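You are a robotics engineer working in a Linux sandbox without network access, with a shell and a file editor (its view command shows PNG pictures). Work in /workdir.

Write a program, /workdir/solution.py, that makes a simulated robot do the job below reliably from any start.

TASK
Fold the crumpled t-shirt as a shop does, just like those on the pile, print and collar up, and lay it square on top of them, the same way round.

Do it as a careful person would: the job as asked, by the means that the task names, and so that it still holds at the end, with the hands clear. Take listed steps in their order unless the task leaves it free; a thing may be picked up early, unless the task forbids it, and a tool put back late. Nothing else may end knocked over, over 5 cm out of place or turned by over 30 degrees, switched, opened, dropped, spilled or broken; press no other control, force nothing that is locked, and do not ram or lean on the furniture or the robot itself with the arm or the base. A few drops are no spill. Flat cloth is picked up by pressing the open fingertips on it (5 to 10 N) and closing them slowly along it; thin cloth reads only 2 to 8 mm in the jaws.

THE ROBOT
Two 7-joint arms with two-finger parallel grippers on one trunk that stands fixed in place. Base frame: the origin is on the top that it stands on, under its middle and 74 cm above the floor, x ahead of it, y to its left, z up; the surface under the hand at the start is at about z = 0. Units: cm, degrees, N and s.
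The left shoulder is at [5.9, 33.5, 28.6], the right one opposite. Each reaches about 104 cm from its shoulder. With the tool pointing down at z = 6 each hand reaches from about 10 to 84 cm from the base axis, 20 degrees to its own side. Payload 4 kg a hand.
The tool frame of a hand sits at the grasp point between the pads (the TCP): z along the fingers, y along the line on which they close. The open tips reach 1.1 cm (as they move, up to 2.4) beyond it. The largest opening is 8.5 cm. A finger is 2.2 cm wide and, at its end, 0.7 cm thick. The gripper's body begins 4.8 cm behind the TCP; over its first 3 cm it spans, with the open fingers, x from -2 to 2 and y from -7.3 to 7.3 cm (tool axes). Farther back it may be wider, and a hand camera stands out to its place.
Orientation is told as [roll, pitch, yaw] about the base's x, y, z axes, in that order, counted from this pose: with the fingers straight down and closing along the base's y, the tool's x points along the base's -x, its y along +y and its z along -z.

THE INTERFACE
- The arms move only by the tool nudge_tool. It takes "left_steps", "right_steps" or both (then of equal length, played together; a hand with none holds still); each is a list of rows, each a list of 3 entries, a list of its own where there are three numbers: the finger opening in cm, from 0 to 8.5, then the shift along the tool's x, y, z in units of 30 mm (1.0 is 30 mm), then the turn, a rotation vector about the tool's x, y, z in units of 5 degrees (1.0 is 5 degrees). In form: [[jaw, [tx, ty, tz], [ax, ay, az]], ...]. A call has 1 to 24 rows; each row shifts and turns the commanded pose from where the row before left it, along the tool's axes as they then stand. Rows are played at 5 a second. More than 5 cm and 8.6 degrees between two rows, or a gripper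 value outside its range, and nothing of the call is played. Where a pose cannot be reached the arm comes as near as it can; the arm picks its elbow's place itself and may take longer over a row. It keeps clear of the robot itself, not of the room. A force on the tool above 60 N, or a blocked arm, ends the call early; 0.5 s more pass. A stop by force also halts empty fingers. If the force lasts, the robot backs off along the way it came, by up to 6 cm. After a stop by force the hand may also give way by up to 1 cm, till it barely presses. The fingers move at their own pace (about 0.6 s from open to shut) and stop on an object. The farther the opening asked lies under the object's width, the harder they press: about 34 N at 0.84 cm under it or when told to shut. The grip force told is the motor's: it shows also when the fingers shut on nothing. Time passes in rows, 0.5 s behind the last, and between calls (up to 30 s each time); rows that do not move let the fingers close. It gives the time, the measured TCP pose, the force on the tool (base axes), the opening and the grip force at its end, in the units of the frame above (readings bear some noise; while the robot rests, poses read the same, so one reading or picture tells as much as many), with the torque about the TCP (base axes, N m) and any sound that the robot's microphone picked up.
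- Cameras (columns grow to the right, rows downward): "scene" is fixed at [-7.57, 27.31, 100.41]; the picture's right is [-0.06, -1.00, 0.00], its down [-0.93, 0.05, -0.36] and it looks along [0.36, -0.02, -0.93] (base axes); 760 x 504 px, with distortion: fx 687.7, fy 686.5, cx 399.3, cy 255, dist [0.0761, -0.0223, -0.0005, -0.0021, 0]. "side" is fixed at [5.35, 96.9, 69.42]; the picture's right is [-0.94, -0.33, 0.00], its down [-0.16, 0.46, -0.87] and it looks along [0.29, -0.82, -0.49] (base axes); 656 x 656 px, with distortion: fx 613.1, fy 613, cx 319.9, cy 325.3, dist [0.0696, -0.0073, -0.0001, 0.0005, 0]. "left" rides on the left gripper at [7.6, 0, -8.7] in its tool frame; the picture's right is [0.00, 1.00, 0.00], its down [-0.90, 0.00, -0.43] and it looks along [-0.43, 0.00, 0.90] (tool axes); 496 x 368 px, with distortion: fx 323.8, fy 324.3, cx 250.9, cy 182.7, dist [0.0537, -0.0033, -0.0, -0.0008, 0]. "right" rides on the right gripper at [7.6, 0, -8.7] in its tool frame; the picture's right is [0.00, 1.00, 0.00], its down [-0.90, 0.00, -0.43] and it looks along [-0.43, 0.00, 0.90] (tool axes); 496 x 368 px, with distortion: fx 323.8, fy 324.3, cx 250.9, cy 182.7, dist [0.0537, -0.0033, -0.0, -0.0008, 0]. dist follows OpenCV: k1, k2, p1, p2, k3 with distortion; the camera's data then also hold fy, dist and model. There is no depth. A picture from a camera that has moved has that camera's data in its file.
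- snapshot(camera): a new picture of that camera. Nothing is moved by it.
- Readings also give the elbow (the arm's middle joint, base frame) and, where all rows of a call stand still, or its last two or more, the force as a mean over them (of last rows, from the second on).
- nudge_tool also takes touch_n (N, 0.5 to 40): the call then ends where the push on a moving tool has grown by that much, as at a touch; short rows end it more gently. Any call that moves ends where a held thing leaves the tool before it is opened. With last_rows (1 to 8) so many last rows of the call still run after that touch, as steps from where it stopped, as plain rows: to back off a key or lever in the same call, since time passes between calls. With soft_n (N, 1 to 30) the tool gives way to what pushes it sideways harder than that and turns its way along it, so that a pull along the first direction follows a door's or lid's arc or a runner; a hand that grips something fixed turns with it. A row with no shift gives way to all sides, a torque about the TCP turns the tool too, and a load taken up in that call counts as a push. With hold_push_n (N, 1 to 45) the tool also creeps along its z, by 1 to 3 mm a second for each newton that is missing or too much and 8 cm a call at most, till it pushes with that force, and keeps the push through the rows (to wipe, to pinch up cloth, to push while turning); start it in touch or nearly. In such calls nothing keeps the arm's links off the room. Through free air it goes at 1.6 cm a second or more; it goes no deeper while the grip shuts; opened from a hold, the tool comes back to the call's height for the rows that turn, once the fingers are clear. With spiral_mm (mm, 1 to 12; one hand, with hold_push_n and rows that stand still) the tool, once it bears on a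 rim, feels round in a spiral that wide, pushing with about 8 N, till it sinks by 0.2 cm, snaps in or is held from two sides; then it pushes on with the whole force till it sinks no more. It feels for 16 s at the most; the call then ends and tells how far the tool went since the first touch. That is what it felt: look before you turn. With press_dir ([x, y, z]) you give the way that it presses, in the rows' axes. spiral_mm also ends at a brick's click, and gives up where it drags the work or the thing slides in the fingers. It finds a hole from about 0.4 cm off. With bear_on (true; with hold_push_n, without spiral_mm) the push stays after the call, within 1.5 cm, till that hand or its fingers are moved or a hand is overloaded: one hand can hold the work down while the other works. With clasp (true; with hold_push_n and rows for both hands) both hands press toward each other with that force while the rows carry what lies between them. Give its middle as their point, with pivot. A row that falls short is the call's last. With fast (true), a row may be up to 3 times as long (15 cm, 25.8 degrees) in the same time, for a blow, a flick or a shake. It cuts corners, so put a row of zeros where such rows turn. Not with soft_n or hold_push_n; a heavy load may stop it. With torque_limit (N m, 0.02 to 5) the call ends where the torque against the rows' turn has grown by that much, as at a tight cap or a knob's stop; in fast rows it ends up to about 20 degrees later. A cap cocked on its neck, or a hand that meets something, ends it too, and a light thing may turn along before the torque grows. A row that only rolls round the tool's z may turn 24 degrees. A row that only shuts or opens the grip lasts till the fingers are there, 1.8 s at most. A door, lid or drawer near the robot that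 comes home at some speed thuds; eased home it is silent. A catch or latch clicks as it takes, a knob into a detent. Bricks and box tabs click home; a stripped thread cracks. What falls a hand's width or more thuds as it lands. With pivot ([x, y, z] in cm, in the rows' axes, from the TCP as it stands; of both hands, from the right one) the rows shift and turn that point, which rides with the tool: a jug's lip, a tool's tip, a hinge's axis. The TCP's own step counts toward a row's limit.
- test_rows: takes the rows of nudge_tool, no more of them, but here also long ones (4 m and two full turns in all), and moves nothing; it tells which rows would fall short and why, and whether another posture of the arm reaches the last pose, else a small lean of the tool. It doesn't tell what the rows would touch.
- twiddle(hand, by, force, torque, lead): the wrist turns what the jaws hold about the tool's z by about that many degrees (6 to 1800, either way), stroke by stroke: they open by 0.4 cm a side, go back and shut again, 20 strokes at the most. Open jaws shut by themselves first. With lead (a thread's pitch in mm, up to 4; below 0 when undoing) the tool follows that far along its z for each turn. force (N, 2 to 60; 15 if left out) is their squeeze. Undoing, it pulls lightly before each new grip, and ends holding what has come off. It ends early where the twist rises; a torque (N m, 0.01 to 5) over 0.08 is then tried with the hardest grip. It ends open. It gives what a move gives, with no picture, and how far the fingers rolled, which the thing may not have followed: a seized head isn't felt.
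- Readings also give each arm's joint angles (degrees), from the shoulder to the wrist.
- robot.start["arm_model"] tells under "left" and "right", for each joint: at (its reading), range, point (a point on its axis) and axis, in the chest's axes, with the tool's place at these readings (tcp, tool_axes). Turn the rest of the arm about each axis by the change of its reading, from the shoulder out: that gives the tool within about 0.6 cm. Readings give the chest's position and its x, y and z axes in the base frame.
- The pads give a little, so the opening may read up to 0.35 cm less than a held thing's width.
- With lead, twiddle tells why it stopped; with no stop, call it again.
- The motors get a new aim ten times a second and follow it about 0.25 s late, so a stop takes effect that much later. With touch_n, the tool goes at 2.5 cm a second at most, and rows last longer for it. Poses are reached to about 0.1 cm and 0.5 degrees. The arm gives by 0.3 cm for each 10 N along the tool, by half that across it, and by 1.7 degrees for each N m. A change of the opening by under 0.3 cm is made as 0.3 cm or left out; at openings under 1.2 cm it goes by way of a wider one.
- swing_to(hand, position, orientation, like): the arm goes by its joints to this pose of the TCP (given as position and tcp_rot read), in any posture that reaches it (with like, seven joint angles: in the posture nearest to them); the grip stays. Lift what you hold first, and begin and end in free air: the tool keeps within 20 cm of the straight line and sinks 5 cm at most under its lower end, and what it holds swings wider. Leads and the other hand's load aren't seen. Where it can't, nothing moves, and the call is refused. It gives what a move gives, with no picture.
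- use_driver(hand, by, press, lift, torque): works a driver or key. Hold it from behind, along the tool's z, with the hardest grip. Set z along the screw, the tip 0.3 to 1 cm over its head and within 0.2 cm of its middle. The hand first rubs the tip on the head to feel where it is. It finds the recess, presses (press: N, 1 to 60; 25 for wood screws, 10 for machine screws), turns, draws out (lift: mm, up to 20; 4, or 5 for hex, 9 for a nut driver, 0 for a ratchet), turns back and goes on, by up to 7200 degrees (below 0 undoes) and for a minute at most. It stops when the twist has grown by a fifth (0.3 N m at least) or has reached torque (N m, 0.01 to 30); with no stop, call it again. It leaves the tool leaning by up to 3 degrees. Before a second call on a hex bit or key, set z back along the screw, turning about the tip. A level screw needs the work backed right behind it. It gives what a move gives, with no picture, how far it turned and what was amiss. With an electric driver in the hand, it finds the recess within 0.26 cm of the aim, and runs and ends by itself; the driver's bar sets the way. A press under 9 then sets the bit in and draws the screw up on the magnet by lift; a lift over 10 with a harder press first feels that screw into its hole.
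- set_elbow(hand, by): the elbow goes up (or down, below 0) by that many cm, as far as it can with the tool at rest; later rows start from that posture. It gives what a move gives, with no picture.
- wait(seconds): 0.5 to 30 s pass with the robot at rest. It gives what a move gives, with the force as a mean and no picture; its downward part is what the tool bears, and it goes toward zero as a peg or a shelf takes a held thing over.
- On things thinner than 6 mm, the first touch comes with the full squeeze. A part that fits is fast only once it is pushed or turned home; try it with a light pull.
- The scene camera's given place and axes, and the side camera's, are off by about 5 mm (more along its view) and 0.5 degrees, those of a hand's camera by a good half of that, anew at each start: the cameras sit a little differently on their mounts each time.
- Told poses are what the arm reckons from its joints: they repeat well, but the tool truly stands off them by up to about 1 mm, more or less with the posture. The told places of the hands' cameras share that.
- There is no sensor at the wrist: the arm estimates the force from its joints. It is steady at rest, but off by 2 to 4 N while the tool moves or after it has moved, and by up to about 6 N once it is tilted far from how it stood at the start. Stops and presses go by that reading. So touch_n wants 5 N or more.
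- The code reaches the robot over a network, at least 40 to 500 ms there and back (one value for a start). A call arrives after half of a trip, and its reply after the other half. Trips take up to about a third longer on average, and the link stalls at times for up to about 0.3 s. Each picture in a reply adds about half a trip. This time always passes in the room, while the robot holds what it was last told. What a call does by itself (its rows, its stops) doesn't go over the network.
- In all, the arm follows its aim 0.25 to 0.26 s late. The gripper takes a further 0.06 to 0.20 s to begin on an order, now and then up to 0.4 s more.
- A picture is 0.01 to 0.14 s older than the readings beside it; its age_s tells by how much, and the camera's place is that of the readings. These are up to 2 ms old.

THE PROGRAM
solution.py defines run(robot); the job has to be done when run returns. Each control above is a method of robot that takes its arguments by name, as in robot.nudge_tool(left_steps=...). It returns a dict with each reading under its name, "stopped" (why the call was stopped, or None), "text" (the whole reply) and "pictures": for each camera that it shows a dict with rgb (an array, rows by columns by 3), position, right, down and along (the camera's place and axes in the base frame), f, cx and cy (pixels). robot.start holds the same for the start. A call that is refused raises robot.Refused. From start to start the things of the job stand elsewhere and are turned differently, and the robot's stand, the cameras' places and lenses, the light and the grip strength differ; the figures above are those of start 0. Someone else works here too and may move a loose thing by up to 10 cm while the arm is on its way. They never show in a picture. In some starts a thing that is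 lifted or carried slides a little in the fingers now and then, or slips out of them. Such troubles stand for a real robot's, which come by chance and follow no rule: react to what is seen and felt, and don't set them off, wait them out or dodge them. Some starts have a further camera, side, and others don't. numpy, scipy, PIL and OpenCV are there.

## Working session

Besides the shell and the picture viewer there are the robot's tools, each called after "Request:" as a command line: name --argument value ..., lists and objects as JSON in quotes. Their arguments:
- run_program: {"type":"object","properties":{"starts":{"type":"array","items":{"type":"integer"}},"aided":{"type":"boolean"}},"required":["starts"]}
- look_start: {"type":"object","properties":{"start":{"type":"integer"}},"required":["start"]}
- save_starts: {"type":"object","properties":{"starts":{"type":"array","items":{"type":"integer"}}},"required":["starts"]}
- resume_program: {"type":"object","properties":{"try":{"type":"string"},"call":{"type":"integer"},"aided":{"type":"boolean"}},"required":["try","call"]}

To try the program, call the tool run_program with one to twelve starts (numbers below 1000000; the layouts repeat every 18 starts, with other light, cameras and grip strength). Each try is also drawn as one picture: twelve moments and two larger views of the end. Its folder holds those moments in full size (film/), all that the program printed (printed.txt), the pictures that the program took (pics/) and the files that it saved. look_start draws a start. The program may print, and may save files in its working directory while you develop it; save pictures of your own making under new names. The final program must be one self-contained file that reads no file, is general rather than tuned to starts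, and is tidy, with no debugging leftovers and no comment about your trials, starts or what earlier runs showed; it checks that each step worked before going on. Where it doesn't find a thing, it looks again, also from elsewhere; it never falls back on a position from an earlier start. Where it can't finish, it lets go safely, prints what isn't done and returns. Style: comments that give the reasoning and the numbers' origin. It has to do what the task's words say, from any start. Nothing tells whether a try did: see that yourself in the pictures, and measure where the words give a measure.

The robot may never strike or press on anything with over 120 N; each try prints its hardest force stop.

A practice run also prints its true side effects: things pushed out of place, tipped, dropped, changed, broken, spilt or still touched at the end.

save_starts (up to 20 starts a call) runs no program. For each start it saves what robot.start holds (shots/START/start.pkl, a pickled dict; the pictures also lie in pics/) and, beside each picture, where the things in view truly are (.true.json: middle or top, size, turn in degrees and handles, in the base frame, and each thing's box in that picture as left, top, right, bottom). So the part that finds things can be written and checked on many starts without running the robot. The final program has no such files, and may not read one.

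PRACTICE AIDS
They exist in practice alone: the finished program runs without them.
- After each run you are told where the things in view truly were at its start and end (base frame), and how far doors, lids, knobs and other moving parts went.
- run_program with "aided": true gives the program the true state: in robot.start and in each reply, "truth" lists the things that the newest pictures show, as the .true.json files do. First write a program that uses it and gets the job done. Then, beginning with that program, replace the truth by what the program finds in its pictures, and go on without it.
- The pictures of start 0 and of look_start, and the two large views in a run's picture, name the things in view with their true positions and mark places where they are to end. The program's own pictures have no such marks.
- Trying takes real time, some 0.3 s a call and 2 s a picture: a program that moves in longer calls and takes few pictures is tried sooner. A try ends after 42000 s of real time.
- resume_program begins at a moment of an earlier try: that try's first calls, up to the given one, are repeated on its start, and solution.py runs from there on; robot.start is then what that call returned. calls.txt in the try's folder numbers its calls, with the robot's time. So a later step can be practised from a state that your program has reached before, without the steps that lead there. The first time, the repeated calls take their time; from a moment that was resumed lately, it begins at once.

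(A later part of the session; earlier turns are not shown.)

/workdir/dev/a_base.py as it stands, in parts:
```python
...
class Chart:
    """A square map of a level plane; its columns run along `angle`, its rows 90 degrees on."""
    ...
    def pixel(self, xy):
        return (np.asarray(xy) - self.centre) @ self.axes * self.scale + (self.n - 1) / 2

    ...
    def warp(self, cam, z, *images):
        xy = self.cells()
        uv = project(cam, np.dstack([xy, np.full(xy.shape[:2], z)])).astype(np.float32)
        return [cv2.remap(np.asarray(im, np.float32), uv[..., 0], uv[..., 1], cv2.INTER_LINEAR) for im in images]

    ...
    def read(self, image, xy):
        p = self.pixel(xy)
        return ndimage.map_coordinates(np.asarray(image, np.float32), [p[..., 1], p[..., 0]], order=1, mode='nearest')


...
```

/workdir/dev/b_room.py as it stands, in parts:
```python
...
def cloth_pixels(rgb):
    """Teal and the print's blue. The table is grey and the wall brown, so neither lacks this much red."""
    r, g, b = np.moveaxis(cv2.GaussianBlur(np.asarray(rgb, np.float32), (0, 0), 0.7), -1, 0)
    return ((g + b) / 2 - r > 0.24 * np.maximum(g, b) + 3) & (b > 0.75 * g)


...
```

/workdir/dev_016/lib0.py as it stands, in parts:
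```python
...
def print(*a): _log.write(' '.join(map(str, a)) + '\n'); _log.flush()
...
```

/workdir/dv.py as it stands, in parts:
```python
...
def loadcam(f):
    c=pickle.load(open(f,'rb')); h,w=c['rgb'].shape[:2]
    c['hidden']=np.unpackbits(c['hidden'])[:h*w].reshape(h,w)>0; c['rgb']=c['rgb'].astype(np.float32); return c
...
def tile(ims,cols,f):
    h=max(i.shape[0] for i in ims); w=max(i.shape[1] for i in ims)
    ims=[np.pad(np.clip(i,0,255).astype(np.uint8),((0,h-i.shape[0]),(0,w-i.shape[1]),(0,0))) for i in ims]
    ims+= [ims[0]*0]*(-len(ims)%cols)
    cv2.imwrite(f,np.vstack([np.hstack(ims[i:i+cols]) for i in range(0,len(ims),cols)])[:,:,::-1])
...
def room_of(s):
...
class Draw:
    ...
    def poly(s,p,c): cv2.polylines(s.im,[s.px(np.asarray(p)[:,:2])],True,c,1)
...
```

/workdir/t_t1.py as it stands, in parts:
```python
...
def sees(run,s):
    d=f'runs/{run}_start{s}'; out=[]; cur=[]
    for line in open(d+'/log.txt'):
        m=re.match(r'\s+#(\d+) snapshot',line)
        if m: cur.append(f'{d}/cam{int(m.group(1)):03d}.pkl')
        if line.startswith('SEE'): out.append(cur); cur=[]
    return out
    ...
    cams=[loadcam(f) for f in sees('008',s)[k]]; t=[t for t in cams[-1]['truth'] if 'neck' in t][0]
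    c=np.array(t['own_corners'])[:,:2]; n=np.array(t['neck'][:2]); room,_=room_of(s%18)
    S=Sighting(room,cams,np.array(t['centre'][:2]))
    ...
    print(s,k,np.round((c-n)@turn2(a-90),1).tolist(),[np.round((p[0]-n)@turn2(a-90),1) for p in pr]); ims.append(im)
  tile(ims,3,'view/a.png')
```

```bash
cd /workdir && sed -n 318,340p runs/024_start23/log.txt | cut -c1-200; echo; sed -n 385,400p runs/024_start25/log.txt | cut -c1-200; echo; sed -n 655,675p runs/024_start26/log.txt | cut -c1-220; cat > t_slide.py <<'E'
from dv import *
from t_t1 import sees
import sys
ims=[]
for a in sys.argv[2:]:
    s,k=a.split(':'); fs=sees(sys.argv[1],s)[int(k)]; c=loadcam(fs[0]); room,_=room_of(int(s)%18); t=[t for t in c['truth'] if 'neck' in t][0]
    ch=Chart(t['centre'][:2],32,7,room.angle); im=ch.warp(c,1,c['rgb'])[0]; im=(255*(im.clip(0,255)/255)**.75).astype(np.uint8).copy()
    cv2.polylines(im,[ch.pixel(room.corners).astype(np.int32)],True,(255,0,0),1)
    im=im[::-1].copy(); cv2.putText(im,a,(9,20),0,.5,(200,0,0),1); ims.append(im)
tile(ims,min(4,len(ims)),'view/a.png')
E
OMP_NUM_THREADS=1 python t_slide.py 024 23:7 23:8 25:8 25:9 35:8 35:9 26:12 26:13
```

```text
        truth [[35.1, 32.7, 0.1], [38.9, 34.0, 0.1], [31.7, 37.7, 0.1], [38.3, 40.4, 0.4]] [34.4, 47.8, 0.2] 0.28 4.4
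   #97 nudge_tool {'right_steps': 5, 'hold_push_n': 6} t=301.8 real=3138 
        right [37.02, 36.81, 2.57] [-0.1, -20.1, 104.4] F [-0.1, -1.2, 4.7] gap 8.52 0.1 q [60, 69, 0, 44, -17, 54, -128]
        truth [[35.1, 32.7, 0.1], [38.9, 34.0, 0.1], [31.7, 37.9, 0.1], [38.2, 40.5, 0.4]] [34.5, 47.9, 0.2] 0.28 4.4
   #98 nudge_tool {'right_steps': 24, 'hold_push_n': 6} t=307.1 real=3353 
        right [50.32, -0.64, 1.34] [-0.5, -19.9, 100.0] F [-0.3, 6.3, 16.7] gap 8.8 0.2 q [18, 51, -12, 93, -19, 32, -89]
        truth [[49.9, -4.7, 0.1], [51.6, -3.6, 0.2], [47.4, 1.9, 0.1], [50.4, 2.3, 1.7]] [49.3, 10.1, 1.3] 0.22 4.8
   #99 nudge_tool {'right_steps': 24, 'hold_push_n': 6} t=312.6 real=3575 
        right [50.06, -37.88, 1.17] [0.2, -19.6, 72.2] F [2.4, 6.4, 18.1] gap 8.8 0.0 q [-27, 46, -10, 109, -25, 30, -66]
        truth [[48.0, -41.4, 0.1], [49.6, -41.2, 0.1], [48.8, -34.4, 0.1], [51.4, -35.3, 1.8]] [54.2, -28.2, 1.1] 0.21 4.9
   #100 nudge_tool {'right_steps': 8, 'hold_push_n': 6} t=314.8 real=3651 
        right [48.7, -42.77, 1.75] [0.3, -19.7, 27.9] F [3.5, 2.9, 12.0] gap 8.8 0.1 q [-34, 41, -14, 122, -49, 9, -80]
        truth [[45.5, -43.6, 0.1], [46.6, -45.4, 0.1], [49.4, -38.1, 0.1], [51.6, -41.5, 1.3]] [57.7, -37.0, 0.5] 0.23 4.7
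   #101 nudge_tool {'right_steps': 3} t=316.2 real=3682 
        right [48.56, -42.99, 13.16] [0.3, -19.7, 27.6] F [2.7, 2.0, -1.7] gap 8.52 0.0 q [-19, 24, 7, 118, -37, 32, -96]
        truth [[44.9, -43.4, 0.1], [46.3, -45.5, 0.1], [49.0, -38.5, 0.1], [51.6, -41.7, 1.7]] [57.6, -37.1, 0.4] 0.24 5.0
   #102 swing_to {'hand': 'right', 'like': [4.0, 7.0, 0.0, 89.0, 16.0, 77.0, -67.0]} t=319.9 real=3685 
        right [47.03, -38.36, 37.44] [-0.1, 17.2, 120.1] F [1.0, 0.5, -2.9] gap 8.52 0.1 q [2, 7, -2, 89, 16, 77, -67]
   #103 snapshot {'camera': 'right'} t=None real=3686 
SEE 8 area 331 blue 32 [0.24, [[44.9, -43.4, 0.1], [46.3, -45.5, 0.1], [49.0, -38.5, 0.1], [51.6, -41.7, 1.7]], [57.6, -37.1, 0.4], 5.0]
PACKET [15.1 23. ] jut 1.4 fill 0.95 [ 0.4 -1.4] it measures 15.1 by 23.0 cm [np.float64(13.0), np.float64(14.2), np.float64(15.1), np.float64(16.4), np.float64(17.3)] [13.1 22.6] 43
OPEN agreement 0.16 up True sides [] neck False hem False
  option tip 0 1.09026032113227

        truth [[34.4, 26.3, 0.1], [28.9, 26.8, 0.1], [33.7, 19.4, 0.1], [36.7, 20.6, 0.1]] [32.5, 11.8, 0.2] 0.3 4.2
   #118 nudge_tool {'right_steps': 24, 'hold_push_n': 6} t=369.1 real=4193 
        right [53.51, -6.42, 1.43] [0.1, 0.1, -82.0] F [-2.0, 2.8, 5.5] gap 8.57 1.1 q [24, 51, -8, 85, 9, 44, 62]
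        truth [[55.7, 2.5, 0.1], [50.2, 4.2, 0.1], [53.7, -4.8, 0.1], [57.0, -4.0, 0.1]] [51.8, -13.0, 0.2] 0.29 5.5
   #119 nudge_tool {'right_steps': 22, 'hold_push_n': 6} t=374.1 real=4270 
        right [49.84, -29.8, 1.29] [-0.2, -0.1, -34.2] F [-0.5, -3.2, 5.7] gap 8.61 2.1 q [-11, 45, -23, 107, 31, 34, 114]
        truth [[48.4, -21.0, 0.1], [42.9, -21.6, 0.1], [49.1, -27.8, 0.1], [50.1, -25.5, 0.1]] [52.3, -36.0, 0.2] 0.28 5.1
   #120 nudge_tool {'right_steps': 3} t=375.5 real=4289 
        right [49.8, -29.61, 13.1] [-0.2, -0.1, -34.0] F [-1.2, -0.1, 1.4] gap 8.48 0.1 q [-17, 34, -32, 102, 23, 51, 121]
        truth [[48.5, -21.0, 0.1], [42.9, -21.6, 0.1], [49.3, -27.9, 0.1], [50.6, -25.8, 0.1]] [52.1, -36.4, 0.2] 0.29 5.4
   #121 swing_to {'hand': 'right', 'like': [-14.0, 19.0, 0.0, 73.0, -17.0, 92.0, 104.0]} t=378.7 real=4292 
        right [49.86, -34.49, 37.45] [0.2, 17.6, -90.1] F [0.1, -1.1, 0.9] gap 8.48 0.0 q [-15, 19, -1, 74, -17, 91, 104]
   #122 snapshot {'camera': 'right'} t=None real=4292 
SEE 9 area 395 blue 22 [0.29, [[48.5, -21.0, 0.1], [42.9, -21.6, 0.1], [49.3, -27.9, 0.1], [50.6, -25.8, 0.1]], [52.1, -36.4, 0.2], 5.4]
  option tip 0 0.022783433407932745
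LAY tip cost 0.0 [51. 45.] 60 flip False ['left'] strain 0.1 slack 1.1

        truth [[34.2, -1.3, 0.1], [42.9, 0.6, 0.1], [34.8, 6.3, 0.1], [33.2, 5.2, 0.0]] [35.8, 14.4, 0.2] 0.31 4.1
   #220 nudge_tool {'left_steps': 5, 'hold_push_n': 6} t=644.9 real=5429 
        left [44.53, -0.48, 1.89] [-0.2, -10.2, 30.0] F [-1.1, -1.1, 2.5] gap 8.52 1.2 q [31, 50, -26, 96, 45, 44, 67]
        truth [[41.3, -2.7, 0.1], [50.5, -3.1, 0.1], [43.6, 4.5, 0.1], [41.8, 3.9, 0.1]] [46.5, 12.0, 0.2] 0.31 4.1
   #221 nudge_tool {'left_steps': 3} t=646.1 real=5439 
        left [44.58, -0.37, 13.9] [-0.3, -10.2, 30.0] F [-0.1, -0.9, 0.4] gap 8.48 0.1 q [27, 40, -33, 91, 36, 59, 76]
        truth [[41.3, -2.7, 0.2], [50.5, -3.1, 0.1], [43.6, 4.5, 0.1], [41.8, 3.9, 0.1]] [46.5, 12.0, 0.2] 0.31 4.1
   #222 swing_to {'hand': 'left', 'like': [34.0, 10.0, 0.0, 86.0, -8.0, 69.0, 28.0]} t=649.9 real=5442 
        left [42.51, 3.69, 37.44] [-0.2, 17.5, 119.8] F [0.6, -1.8, 0.8] gap 8.48 0.1 q [31, 10, -3, 86, -8, 69, 28]
   #223 snapshot {'camera': 'left'} t=None real=5443 
SEE 13 area 424 blue 33 [0.31, [[41.3, -2.7, 0.2], [50.5, -3.1, 0.1], [43.6, 4.5, 0.1], [41.8, 3.9, 0.1]], [46.5, 12.0, 0.2], 4.1]
PACKET [18.4 24.2] jut 0.7 fill 0.95 [-0.3 -0.7] None [np.float64(18.1), np.float64(17.9), np.float64(18.1), np.float64(19.3), np.float64(18.5)] [-3.7 27.9] 3
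   #224 swing_to {'hand': 'right', 'like': [-4.0, -12.0, 0.0, 103.0, -10.0, 74.0, 35.0]} t=653.5 real=5446 
        right [36.92, -29.76, 39.48] [0.1, 17.6, -150.0] F [-1.5, -0.3, 0.6] gap 8.52 0.0 q [-5, -12, -1, 103, -10, 74, 36]
   #225 snapshot {'camera': 'right'} t=None real=5447 
CLIMB ['left', 'right'] strain 2.5 slack 1.2 [[[0.0, 0.0], [-9.0, 9.0]], [[8.0, -2.0], [0.0, -9.0]]]
   #226 swing_to {'hand': 'left', 'like': [57.0, 33.0, 0.0, 94.0, 0.0, 53.0, 120.0]} t=661.4 real=5454 
        left [31.99, -7.56, 14.08] [0.1, 0.3, 2.5] F [1.5, 0.6, 0.1] gap 8.48 0.1 q [56, 33, -2, 93, 1, 54, 119]
   #227 swing_to {'hand': 'right', 'like': [21.0, 41.0, 0.0, 79.0, -5.0, 67.0, -31.0]} t=665.5 real=5458 
        right [52.98, -12.16, 14.08] [-0.1, -8.0, 167.8] F [-0.1, 0.6, 1.0] gap 8.52 0.0 q [21, 41, 0, 79, -5, 67, -31]
   #228 nudge_tool {'left_steps': 3, 'right_steps': 3} t=666.7 real=5465 
```

View /workdir/view/a.png

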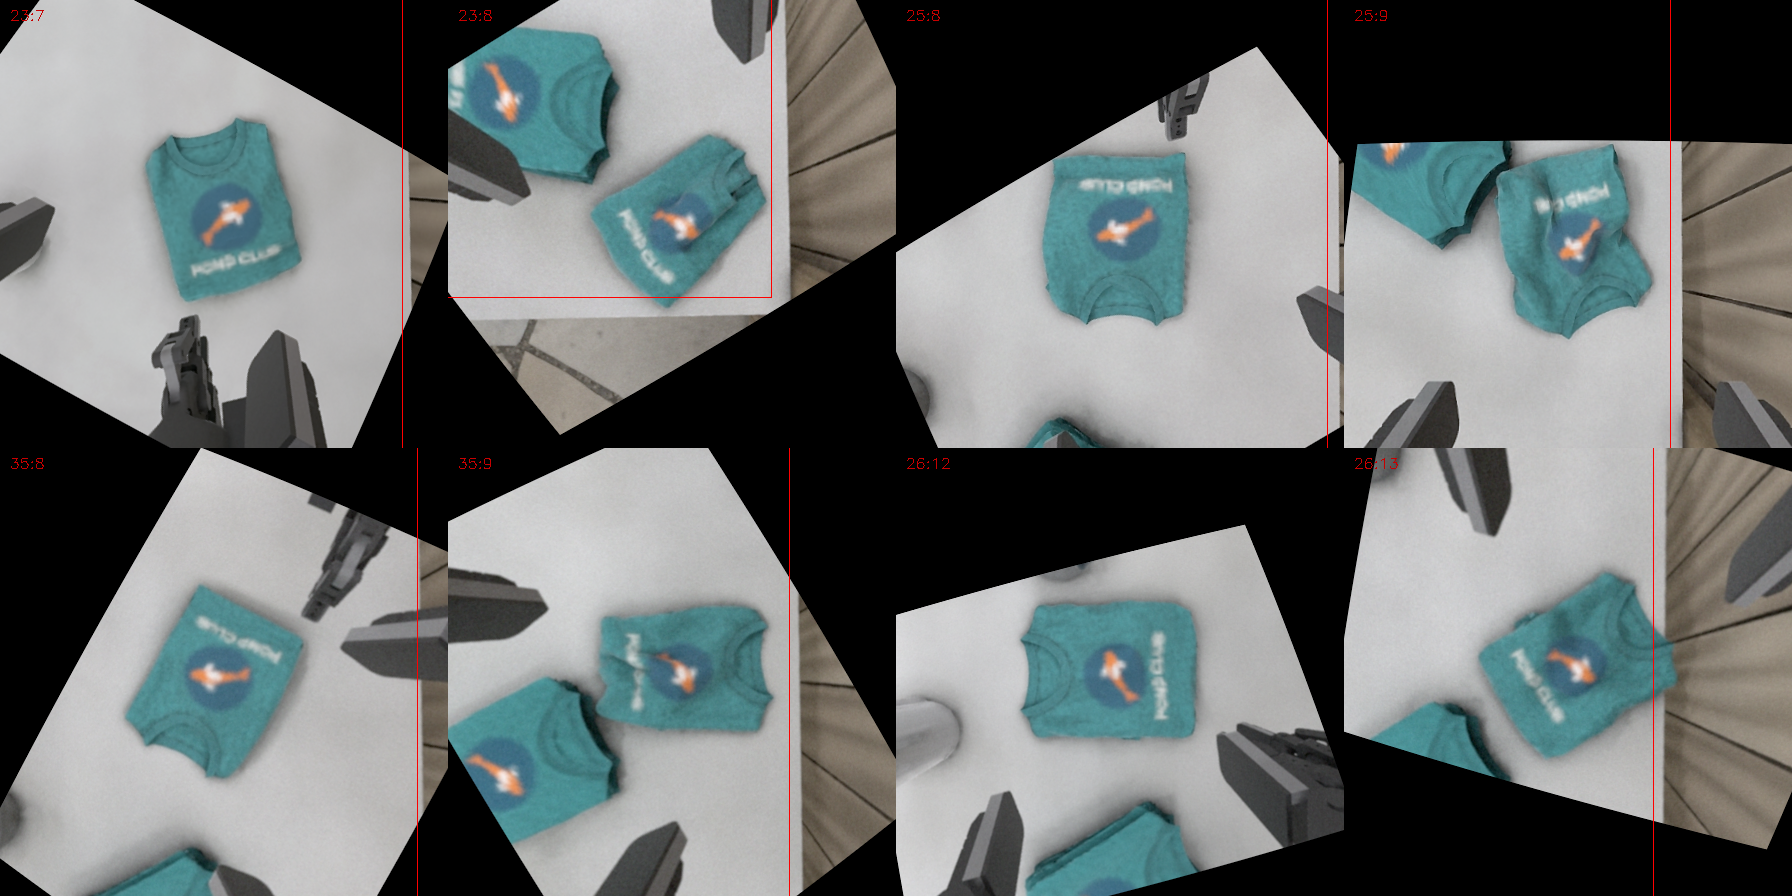

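```bash
cd /workdir && cat > t_sl2.py <<'E'
import glob,re
for f in sorted(glob.glob('runs/02[1-9]_start*/log.txt')+glob.glob('runs/03*_start*/log.txt')):
    L=open(f).read().splitlines()
    for i,l in enumerate(L):
        if l.startswith('SLIDE'):
            before=[x for x in L[:i] if x.startswith('PACKET')][-1:]; after=[x for x in L[i:] if x.startswith('PACKET')][:1]
            rows=[]
            for j in range(i+1,len(L)):
                if L[j].startswith('SEE'): break
                if 'hold_push' in L[j]:
                    k=j+1
                    while '!!' in L[k]: k+=1
                    m=re.search(r'\[(.*?)\] \[(.*?)\] F \[(.*?)\]',L[k]); rows.append('z%s F%s'%(m[1].split(',')[2],m[3].replace(', ','/')))
            sh=lambda x: re.sub(r'\[np.*\)\]','',x[0])[7:] if x else ''
            print(f[5:17],l[6:34],'|',' '.join(rows)); print('       ',sh(before),'->',sh(after))
E
python t_sl2.py; grep -A40 "^CLIMB" runs/024_start26/log.txt | grep -v "swing_to" | cut -c1-200 | head -50
```

```text
021_start17/ right 25 [  0.   0. 122.] [[ | z 1.95 F1.9/-0.5/4.6 z 1.87 F0.4/2.6/6.1
        [36.5 25.1] 76.6 [20.7 21.7] print 79 in pile frame [-32.   27.1] 51.6 -> [48.6 -4.7] 25.9 [20.5 21.6] print 28 in pile frame [ 0.  25.4] 0.9
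023_start0/l right 25 [   0.    0. -103.] | z 2.2 F1.0/-1.1/4.7 z 1.48 F-0.9/3.1/4.4 z 1.45 F-2.0/-2.6/6.9
        [16.1 22.9] jut 1.8 fill 0.91 [ 0.9 -1.1] it is not square  [-37.3  -7. ] -85 -> [18.7 23. ] jut 8.3 fill 1.09 [ 4.1 -0.7] it is not square  [-2.5 28.2] -19
023_start10/ left 25 [  0.   0. 151.] [[3 | z 2.5 F-0.5/-0.1/4.0 z 2.05 F-2.1/3.0/4.9
        [17.5 24.3] jut 0.9 fill 0.96 [-0.  -0.6] None  [-20.2  34.4] 89 -> [17.4 24.5] jut 0.7 fill 0.96 [ 0.  -0.3] None  [-0.1 27.4] 2
023_start11/ right 25 [ 0.  0. 78.] [[38. | z 2.24 F0.2/-0.3/3.0 z 1.77 F-1.2/-0.1/6.4
        [17.8 23.7] jut 0.7 fill 0.94 [ 0.4 -1.4] None  [-26.   28.5] -95 -> [17.6 24.1] jut 0.8 fill 0.94 [ 0.5 -0.9] None  [-3.1 27.9] -6
023_start15/ right 25 [   0.  -10. -173.] | z 2.55 F2.7/1.4/3.4 z 1.92 F-1.4/3.8/11.6 z 2.15 F-0.2/3.4/9.6
        [17.2 23.1] jut 1.9 fill 0.94 [-0.4 -0.4] it is not square  [-43.1  -3.9] 177 -> [17.2 22.9] jut 1.7 fill 0.94 [-0.8 -0.3] it is not square  [-3.7 27.3] 14
023_start15/ right 25 [0. 0. 9.] [[42.0,  | z 2.47 F0.6/-2.1/2.7 z 2.13 F1.1/-1.9/6.0
        [17.2 22.9] jut 1.7 fill 0.94 [-0.8 -0.3] it is not square  [-3.7 27.3] 14 -> [17.1 22.9] jut 1.7 fill 0.95 [-0.8 -0.3] it is not square  [-2.1 27. ] 2
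023_start6/l right 25 [ 0.  0. 83.] [[38. | z 2.64 F-2.4/-1.0/6.8 z 1.79 F-1.0/1.3/4.6
        [18.3 22.5] jut 1.2 fill 0.94 [ 0.4 -1.2] None  [-27.9  23.9] -90 -> [17.8 23.1] jut 1.3 fill 0.94 [ 0.6 -0.5] None  [-4.  26.4] -5
023_start9/l right 25 [  0.   0. 117.] [[ | z 2.29 F-1.2/-0.3/3.9 z 2.17 F-0.1/1.6/5.9 z 2.19 F-3.8/1.1/5.3
        [16.6 23. ] jut 0.5 fill 0.95 [ 0.1 -1.1] None  [-43.2  30.6] 56 -> [16.4 23. ] jut 0.4 fill 0.96 [ 0.2 -0.8] None  [-3.1 26.5] -1
024_start18/ right 18 [   0.   10. -120.] | z 2.46 F0.5/-0.9/4.9 z 2.16 F-0.3/1.8/4.0 z 2.22 F0.8/1.2/2.6
        [19.  22.4] jut 1.0 fill 0.93 [-0.6 -1.2] None  [-51.6  -2.4] 103 -> [18.7 22.6] jut 1.0 fill 0.93 [-0.4 -1.1] None  [-1. 27.] 5
024_start19/ right 17 [   0.  -10. -151.] | z 2.56 F1.1/0.8/5.6 z 2.13 F-1.6/5.2/8.7 z 2.16 F-0.3/4.3/6.8
        [17.4 22.2] jut 0.5 fill 0.96 [ 0.3 -0.8] None  [-31.1  -0.2] 180 -> [17.2 22.6] jut 0.6 fill 0.96 [ 0.6 -0.7] None  [-0.4 27. ] -2
024_start20/ right 17 [  0.   0. 103.] 17 | z 2.53 F-1.5/0.5/3.1 z 2.18 F-1.2/0.9/6.8 z 2.24 F-3.4/0.5/6.3
        [18.5 23.8] jut 1.4 fill 0.94 [-0.3 -1.1] None  [-51.   22.2] 78 -> [18.4 24.1] jut 1.4 fill 0.94 [-0.4 -0.8] None  [-3.  27.5] 0
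024_start23/ right 29 [  0. -20. 104.] 35 | z 2.57 F-0.1/-1.2/4.7 z 1.34 F-0.3/6.3/16.7 z 1.17 F2.4/6.4/18.1 z 1.75 F3.5/2.9/12.0
        [17.8 22.8] jut 0.3 fill 0.95 [ 0.2 -1.5] None  [-63.4   0.1] 112 -> [15.1 23. ] jut 1.4 fill 0.95 [ 0.4 -1.4] it measures 15.1 by 23.0 cm  [13.1 22.6] 43
024_start25/ right 24 [  0.   0. -91.] 24 | z 2.59 F-0.2/-0.3/5.0 z 1.43 F-2.0/2.8/5.5 z 1.29 F-0.5/-3.2/5.7
        [19.4 23.1] jut 0.7 fill 0.95 [-1.1 -1.5] None  [-33.2 -17.2] -57 -> 
024_start26/ left 16 [   0.  -10. -178.]  | z 1.98 F0.2/1.5/3.9 z 1.74 F-1.7/0.4/6.4 z 1.89 F-1.1/-1.1/2.5
        [18.7 24.1] jut 0.3 fill 0.96 [-0.8 -0.9] None  [-26.9  13.4] 152 -> [18.4 24.2] jut 0.7 fill 0.95 [-0.3 -0.7] None  [-3.7 27.9] 3
024_start31/ left 14 [   0.   10. -117.]  | z 2.14 F-0.2/0.8/4.3 z 2.2 F-2.2/1.4/2.3 z 2.17 F-1.9/1.9/4.4
        [17.6 23.4] jut 1.3 fill 0.96 [ 1.2 -0.7] None  [-25.8  23.2] 139 -> [17.5 23.4] jut 1.4 fill 0.95 [ 1.  -0.7] None  [ 0.2 28.3] 5
024_start32/ right 13 [  0.   0. 107.] 29 | z 2.35 F1.0/0.3/3.8 z 1.59 F2.2/-1.1/6.4
        [18.  23.9] jut 0.6 fill 0.94 [ 0.3 -1. ] None  [-47.  -28.8] -72 -> [17.6 25.5] jut 0.8 fill 0.94 [ 0.3 -0.1] it measures 17.6 by 25.5 cm  [-34.6  -8.7] -21
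024_start35/ right 13 [ 0.  0. 92.] 13 [[ | z 2.42 F0.6/-2.6/3.9 z 2.19 F2.7/2.6/6.1
        [17.7 22.9] jut 0.4 fill 0.96 [ 0.1 -1.2] None  [-26.6  22.9] -145 -> [16.6 23.3] jut 0.7 fill 0.94 [ 0.1 -0.8] None  [-1.4 25.5] -24
024_start35/ left 4 [0. 0. 3.] 4 [[47.0,  | z 2.27 F0.3/0.6/5.1 z 1.96 F1.7/0.4/4.2
        [16.6 23.3] jut 0.7 fill 0.94 [ 0.1 -0.8] None  [-1.4 25.5] -24 -> [16.9 23.9] jut 0.7 fill 0.94 [ 0.  -0.5] None  [-0.1 25.6] -19
CLIMB ['left', 'right'] strain 2.5 slack 1.2 [[[0.0, 0.0], [-9.0, 9.0]], [[8.0, -2.0], [0.0, -9.0]]]
        left [31.99, -7.56, 14.08] [0.1, 0.3, 2.5] F [1.5, 0.6, 0.1] gap 8.48 0.1 q [56, 33, -2, 93, 1, 54, 119]
        right [52.98, -12.16, 14.08] [-0.1, -8.0, 167.8] F [-0.1, 0.6, 1.0] gap 8.52 0.0 q [21, 41, 0, 79, -5, 67, -31]
   #228 nudge_tool {'left_steps': 3, 'right_steps': 3} t=666.7 real=5465 
        left [35.96, -8.44, 3.21] [0.0, -0.4, 2.5] F [-0.2, -0.8, 1.8] gap 4.0 0.3 q [53, 46, -1, 93, 2, 41, 122]
        right [49.07, -11.32, 3.13] [0.0, -8.1, 167.7] F [0.1, 0.4, 4.0] gap 4.0 0.1 q [23, 47, 0, 91, -6, 48, -32]
        truth [[41.3, -2.7, 0.1], [50.5, -3.2, 0.1], [43.5, 4.5, 0.1], [41.7, 3.8, 0.1]] [46.5, 11.9, 0.2] 0.31 3.7
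   #229 nudge_tool {'left_steps': 7, 'right_steps': 7, 'hold_push_n': 7} t=674.1 real=5590 
        left [36.0, -8.63, 3.18] [-0.3, -0.6, 2.6] F [1.3, -1.1, 7.1] gap 0.64 26.4 q [53, 46, -2, 93, 2, 41, 121]
        right [49.07, -11.3, 3.32] [-0.4, -7.9, 167.6] F [-1.0, 0.0, 7.3] gap 0.68 21.4 q [23, 47, 0, 92, -6, 48, -32]
        truth [[41.3, -2.8, 0.2], [50.5, -3.7, 0.1], [43.3, 3.6, 0.1], [41.5, 2.9, 0.1]] [45.9, 10.5, 0.2] 0.29 3.7
   #230 nudge_tool {'left_steps': 20, 'right_steps': 20} t=678.7 real=5671 
        left [31.78, -35.28, 9.63] [-9.3, -8.5, 2.5] F [3.3, -0.9, 2.8] gap 0.64 25.6 q [72, 61, 1, 46, 5, 62, 105]
        right [45.38, -39.22, 9.96] [-8.4, -2.3, 167.2] F [-2.8, 0.8, 4.5] gap 0.64 18.4 q [-13, 30, 3, 111, -14, 43, 14]
        truth [[39.9, -22.1, 7.1], [49.3, -24.1, 7.0], [43.0, -21.6, 6.4], [41.8, -21.2, 6.3]] [42.4, -16.1, 6.1] 0.31 9.7
   #231 nudge_tool {'left_steps': 1, 'right_steps': 1} t=680.3 real=5701 
        left [31.64, -35.32, 9.56] [-9.3, -8.4, 2.6] F [1.1, -0.3, 2.8] gap 2.44 0.0 q [72, 61, 1, 46, 5, 62, 105]
        right [45.39, -39.21, 9.91] [-8.3, -2.2, 167.3] F [0.4, 0.7, 1.8] gap 2.44 0.1 q [-13, 30, 3, 111, -14, 43, 14]
        truth [[39.9, -22.1, 7.0], [49.3, -24.1, 7.0], [43.0, -21.5, 6.3], [41.8, -21.2, 6.3]] [42.4, -16.1, 6.1] 0.32 9.5
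   #232 nudge_tool {'left_steps': 2, 'right_steps': 2} t=682.0 real=5712 
        left [31.33, -35.87, 15.36] [-9.2, -8.5, 2.7] F [-0.4, -0.8, 0.4] gap 2.44 0.2 q [72, 59, 1, 39, 5, 71, 105]
        right [45.19, -40.44, 15.87] [-8.3, -2.2, 167.3] F [-0.3, -1.3, -0.8] gap 2.44 0.2 q [-14, 24, 4, 106, -12, 53, 13]
        truth [[39.9, -22.1, 7.0], [49.3, -24.1, 6.9], [43.0, -21.5, 6.3], [41.8, -21.2, 6.3]] [42.4, -16.1, 6.1] 0.33 9.6
        left [26.91, 20.98, 39.05] [-0.3, 0.0, 150.0] F [-0.7, 0.5, 0.0] gap 2.44 0.0 q [29, -10, 0, 100, 0, 90, 0]
        right [36.9, -30.23, 41.05] [-0.1, 17.4, -150.1] F [-0.3, -1.4, -0.3] gap 2.44 0.1 q [-4, -12, 0, 100, -10, 77, 36]
   #235 nudge_tool {'right_steps': 1} t=692.1 real=5719 
        right [36.92, -30.26, 41.07] [0.1, 17.5, -149.9] F [-0.3, -1.0, 0.1] gap 8.52 0.0 q [-4, -12, 0, 100, -10, 77, 36]
        truth [[39.9, -22.1, 7.0], [49.3, -24.1, 6.9], [43.0, -21.5, 6.3], [41.8, -21.2, 6.3]] [42.4, -16.1, 6.1] 0.33 9.6
   #236 snapshot {'camera': 'right'} t=None real=5720 
ON PILE [-0.3 -0.1] turn 3.0 over [0.9 0.7] [2.2 1.2]
FAULT its lower half sticks out
        right [39.13, -35.71, 19.73] [-0.2, 0.1, 166.9] F [-0.8, 0.2, 1.1] gap 8.52 0.1 q [-5, 11, 0, 116, 0, 52, -8]
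   #238 nudge_tool {'right_steps': 3} t=696.6 real=5728 
        right [39.18, -35.78, 8.83] [0.1, -0.2, 167.0] F [-0.1, 0.7, 5.3] gap 5.04 0.6 q [-5, 24, 0, 125, 0, 31, -8]
        truth [[39.9, -22.1, 7.0], [49.3, -24.1, 6.9], [43.0, -21.5, 6.3], [41.8, -21.2, 6.3]] [42.4, -16.1, 6.0] 0.33 9.5
   #239 nudge_tool {'right_steps': 7, 'hold_push_n': 7} t=704.6 real=5885 
```

```bash
cd /workdir && for s in 26 34 32; do echo == $s; grep -B9 "^TROUBLE" runs/024_start$s/log.txt | grep -v "truth\|^  option\|^OPEN\|^text" | cut -c1-250; done
```

```text
== 26
   #282 nudge_tool {'right_steps': 12, 'left_steps': 12} t=833.4 real=6947 stopped in row 2 (left hand): the arm was blocked (upper arm on something outside); the commanded pose is now the measured one
      !! right hand out of reach, approached as far as the arm can: row 1 (row 1: the arm would meet the other arm; short by 3.8 cm and 7.0 degrees)
      !! the left upper arm leant on something, up to 21 N
      !! stops so far: 1
      !! stopped in row 2 (left hand): the arm was blocked (upper arm on something outside); the commanded pose is now the measured one
        left [35.37, -8.85, 32.52] [0.1, 0.1, -5.5] F [-1.6, -0.5, -0.6] gap 0.4 42.0 q [24, 45, -74, 64, 43, 98, 101]
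        right [27.79, -26.33, 34.69] [22.6, -6.1, 148.1] F [-0.3, 2.4, -1.1] gap 0.33 28.6 q [50, 5, 26, 99, 6, 98, -54]
TROUBLE an arm did not get along its way: stopped in row 2 (left hand): the arm was blocked (upper arm on something outside); the commanded pose is now the measured one
== 34
span 27.6
   #49 nudge_tool {'left_steps': 18, 'right_steps': 18} t=170.9 real=2220 stopped in row 2 (left hand): the arm was blocked (upper arm on something outside); the commanded pose is now the measured one
      !! the left upper arm leant on something, up to 72 N
      !! hardest press of base, trunk or arm so far: 66 N
      !! stops so far: 1
      !! stopped in row 2 (left hand): the arm was blocked (upper arm on something outside); the commanded pose is now the measured one
        left [50.52, -13.61, 49.64] [-29.8, 3.5, 55.9] F [-1.9, -2.1, 0.1] gap 0.53 25.8 q [32, 32, -41, 42, 32, 84, 64]
        right [37.01, -38.61, 49.34] [7.6, -4.3, -149.7] F [0.7, 2.0, -0.2] gap 0.25 26.6 q [12, 1, 15, 72, 9, 106, 36]
TROUBLE an arm did not get along its way: stopped in row 2 (left hand): the arm was blocked (upper arm on something outside); the commanded pose is now the measured one
--
   #75 nudge_tool {'right_steps': 14, 'left_steps': 14} t=252.1 real=3170 stopped in row 4 (left hand): the arm was blocked (arm near the other arm); the commanded pose is now the measured one
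      !! left hand out of reach, approached as far as the arm can: row 4 (row 4: the arm would meet the other arm; short by 1.0 cm and 1.0 degrees)
      !! right hand out of reach, approached as far as the arm can: row 4 (row 4: the arm would meet the other arm; short by 1.0 cm and 3.0 degrees)
      !! hardest press of base, trunk or arm so far: 66 N
      !! stops so far: 2
      !! stopped in row 4 (left hand): the arm was blocked (arm near the other arm); the commanded pose is now the measured one
        left [26.76, -28.47, 30.89] [34.3, 27.6, 112.4] F [4.0, 1.4, -0.1] gap 0.35 27.4 q [47, 36, -12, 71, -37, 60, 36]
        right [44.14, -13.44, 31.02] [-35.8, -1.6, 164.3] F [0.2, -0.7, -0.1] gap 0.28 24.1 q [-10, 9, -15, 108, -38, 57, -1]
TROUBLE an arm did not get along its way: stopped in row 4 (left hand): the arm was blocked (arm near the other arm); the commanded pose is now the measured one
--
        right [11.62, -19.04, 15.67] [50.5, -15.5, 142.3] F [2.2, 3.3, -2.8] gap 0.33 26.1 q [53, 36, 4, 118, -10, 78, -73]
   #121 nudge_tool {'right_steps': 5, 'left_steps': 5} t=401.4 real=4510 
      !! right hand out of reach, approached as far as the arm can: row 1 (row 1: the arm would meet the other arm; short by 3.0 cm and 4.0 degrees)
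      !! hardest press of base, trunk or arm so far: 66 N
      !! stops so far: 2
        left [20.79, 3.14, 13.79] [1.7, -0.6, 14.7] F [0.8, 0.3, 0.8] gap 0.45 35.9 q [72, 19, 9, 120, -3, 43, 105]
        right [11.23, -18.82, 15.35] [49.4, -15.3, 143.0] F [2.5, 4.4, -3.0] gap 0.33 26.3 q [54, 35, 4, 119, -10, 77, -73]
TROUBLE an arm did not get along its way: out of reach
--
span 21.3
   #152 nudge_tool {'left_steps': 16, 'right_steps': 16} t=503.8 real=5416 stopped in row 3 (left hand): the arm was blocked (arm near the other arm); the commanded pose is now the measured one
      !! hardest press of base, trunk or arm so far: 66 N
      !! stops so far: 3
      !! stopped in row 3 (left hand): the arm was blocked (arm near the other arm); the commanded pose is now the measured one
        left [42.55, -9.96, 34.2] [-3.9, -0.3, 164.4] F [0.4, -0.2, -0.5] gap 0.4 35.8 q [54, 39, 6, 44, -1, 100, -33]
        right [31.29, -28.63, 34.46] [14.5, 5.1, 150.1] F [0.0, 3.0, -1.1] gap 0.4 36.0 q [37, -2, 12, 104, 13, 88, -57]
TROUBLE an arm did not get along its way: stopped in row 3 (left hand): the arm was blocked (arm near the other arm); the commanded pose is now the measured one
--
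        right [12.6, -18.86, 16.28] [52.0, -16.2, 141.5] F [2.1, 3.5, -1.9] gap 0.4 27.8 q [52, 36, 4, 116, -9, 82, -72]
   #219 nudge_tool {'right_steps': 5, 'left_steps': 5} t=714.1 real=7130 
      !! right hand out of reach, approached as far as the arm can: row 1 (row 1: the arm would meet the other arm; short by 1.8 cm and 2.0 degrees)
      !! hardest press of base, trunk or arm so far: 66 N
      !! stops so far: 3
        left [20.71, 2.65, 13.6] [1.8, -0.6, 14.8] F [-0.7, 0.0, -1.1] gap 0.35 30.2 q [47, 21, -23, 119, 13, 44, 87]
        right [11.26, -18.21, 14.93] [49.2, -15.6, 143.7] F [3.2, 2.5, -1.3] gap 0.4 27.7 q [54, 36, 3, 118, -10, 77, -73]
TROUBLE an arm did not get along its way: out of reach
--
        right [7.98, -18.28, 12.14] [33.8, -43.2, -179.6] F [4.9, 5.4, -1.7] gap 0.4 28.8 q [15, 76, -78, 119, 30, 83, -105]
   #286 nudge_tool {'left_steps': 3, 'right_steps': 3} t=950.7 real=8198 
      !! right hand out of reach, approached as far as the arm can: row 1 (row 1: the arm would meet the other arm; short by 2.5 cm and 3.0 degrees)
      !! hardest press of base, trunk or arm so far: 66 N
      !! stops so far: 3
        left [17.67, 6.28, 8.84] [1.7, 3.9, -18.2] F [0.5, -2.0, 0.3] gap 0.4 35.9 q [54, 24, -14, 128, 7, 33, 126]
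        right [6.84, -17.74, 10.94] [32.0, -41.8, -178.4] F [3.0, 3.9, -1.7] gap 0.4 29.4 q [17, 76, -78, 120, 32, 79, -107]
TROUBLE an arm did not get along its way: out of reach
== 32
      !! right hand out of reach, approached as far as the arm can: row 9 (row 9: joint 1 at its end (1 is at the shoulder); short by 1.0 cm and 2.0 degrees)
        left [14.42, 22.89, 11.57] [-28.3, 15.3, -154.1] F [0.8, -4.0, 3.1] gap 0.31 23.5 q [76, 23, 4, 136, 11, 52, -110]
        right [15.71, -17.38, 12.57] [-16.8, 4.4, -30.6] F [-0.2, 1.1, 2.0] gap 0.48 37.9 q [175, -46, 94, 135, 39, 64, 40]
   #142 nudge_tool {'right_steps': 3, 'left_steps': 3} t=454.1 real=5271 
      !! right hand out of reach, approached as far as the arm can: row 1 (row 1: joint 1 at its end (1 is at the shoulder); short by 4.1 cm and 5.0 degrees)
        left [11.67, 22.74, 8.83] [-29.4, 15.8, -154.3] F [-1.1, -1.9, 1.5] gap 0.29 22.1 q [80, 29, 2, 138, 8, 46, -115]
        right [15.7, -17.36, 12.4] [-16.8, 4.4, -30.7] F [0.0, 1.4, 2.7] gap 0.48 37.6 q [176, -48, 92, 135, 41, 66, 37]
TROUBLE an arm did not get along its way: out of reach
```

```bash
cd /workdir && cat > t_lo.py <<'E'
from dv import *
import sys
ims=[]
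for s in map(int,sys.argv[1:]):
    room,t=room_of(s); d=Draw(room,str(s)); d.poly(np.array(t['corners']),(0,160,0)); ims.append(cv2.resize(d.im,(340,340),interpolation=cv2.INTER_AREA))
    print(s,'angle %.0f'%room.angle,room.lo,room.hi,'pile',room.pile.centre.round(),round(room.pile.collar),'shirt',t['centre'][:2])
tile(ims,6,'view/a.png')
E
OMP_NUM_THREADS=1 python t_lo.py $(seq 0 17)
```

```text
0 angle 0 [-10. -44.] [57. 77.] pile [ 20. -14.] -18 shirt [16.8, 13.5]
1 angle 44 [-24. -95.] [43. 31.] pile [ 36. -45.] 11 shirt [24.6, -16.5]
2 angle 0 [ -6. -87.] [61. 41.] pile [ 16. -53.] -3 shirt [21.7, -20.6]
3 angle 0 [ -5. -66.] [63. 63.] pile [ 29. -36.] 34 shirt [22.8, -1.2]
4 angle 0 [-10. -81.] [56. 45.] pile [ 18. -52.] -15 shirt [16.1, -12.0]
5 angle -1 [ -5. -53.] [62. 73.] pile [ 28. -26.] -8 shirt [22.6, 16.6]
6 angle 1 [ -4. -75.] [62. 49.] pile [ 28. -33.] 20 shirt [20.4, -7.0]
7 angle 0 [ -5. -56.] [62. 72.] pile [ 28. -14.] -34 shirt [20.5, 18.7]
8 angle 46 [-25. -90.] [42. 37.] pile [ 41. -28.] 75 shirt [20.0, -15.1]
9 angle 0 [ -4. -71.] [63. 41.] pile [ 27. -42.] 14 shirt [20.5, -14.9]
10 angle 46 [-25. -96.] [42. 30.] pile [ 36. -43.] 64 shirt [18.5, -18.8]
11 angle 45 [-25. -95.] [42. 29.] pile [ 52. -43.] 68 shirt [22.5, -19.8]
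12 angle 0 [ -5. -64.] [62. 59.] pile [ 26. -39.] 9 shirt [23.5, -4.0]
13 angle 45 [-25. -96.] [41. 30.] pile [ 38. -44.] 56 shirt [23.8, -21.1]
14 angle 0 [-37. -42.] [30. 81.] pile [ 1. 52.] 164 shirt [11.9, 15.0]
15 angle 0 [ -5. -86.] [63. 41.] pile [ 16. -60.] -18 shirt [22.7, -21.2]
16 angle 44 [-29. -85.] [38. 40.] pile [ 38. -35.] 78 shirt [10.3, -16.1]
17 angle -1 [ -5. -53.] [62. 73.] pile [ 26. -15.] 25 shirt [15.7, 9.0]
```

View /workdir/view/a.png

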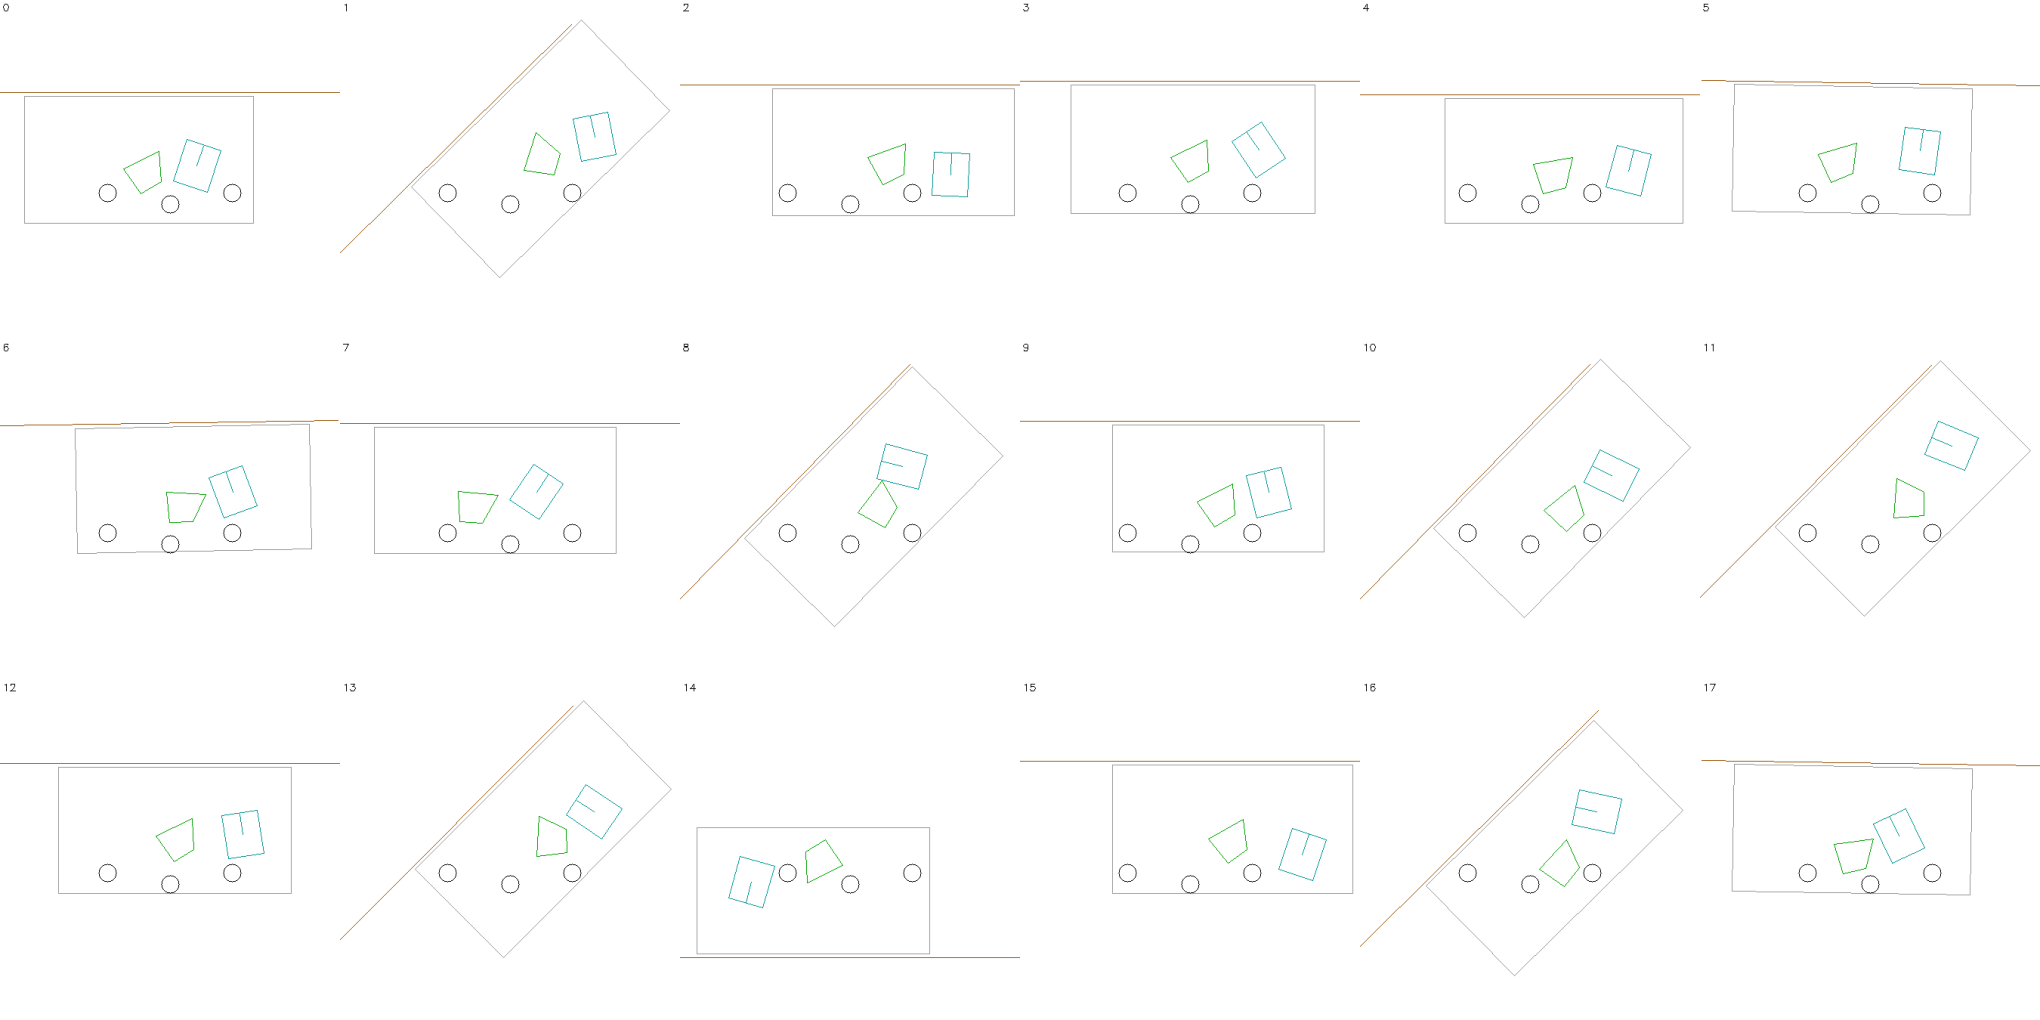

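```bash
cd /workdir && cat > seq.py <<'E'
# seq.py RUN start:from-to ... : top views (base x up) of each sighting, with the action that followed
from dv import *
from t_t1 import sees
import sys,re
ims=[]
for a in sys.argv[2:]:
    s,r=a.split(':'); lo,hi=map(int,r.split('-')); S=sees(sys.argv[1],s)
    acts=[' '.join(m[0]+m[1]+m[2] for m in re.findall(r'^(?:LAY (\w+).*flip (.)|(TUCK|SLIDE|CLIMB|TROUBLE|span \d+|held F))',b,re.M)) for b in re.split(r'^SEE',open(f'runs/{sys.argv[1]}_start{s}/log.txt').read(),flags=re.M)[1:]]
    for k in range(lo,hi+1):
        if k>=len(S) or not S[k]: break
        cams=[loadcam(f) for f in S[k][-2:]]; t=[t for t in cams[-1]['truth'] if 'neck' in t][0]
        ch=Chart(t['centre'][:2],30,5,-90); W=[ch.warp(c,.8,c['rgb'],cloth_pixels(c['rgb'])) for c in cams]; im=max(W,key=lambda w:w[1].sum())[0][::-1]; im=(255*(im.clip(0,255)/255)**.75).astype(np.uint8).copy()
        for l,p in zip('hHsSn',t['own_corners']+[t['neck']]):
            u,v=ch.pixel(p[:2]); cv2.putText(im,l,(int(u)-4,ch.n-int(v)+4),0,.45,(255,0,0),1)
        cv2.putText(im,f"{s}:{k} {t['lies_open']} > {acts[k]}",(3,14),0,.45,(220,0,0),1); ims.append(im)
tile(ims,min(6,len(ims)),'view/a.png')
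E
OMP_NUM_THREADS=1 python seq.py 024 30:1-18 23:9-18
```

```text
(no output)
```

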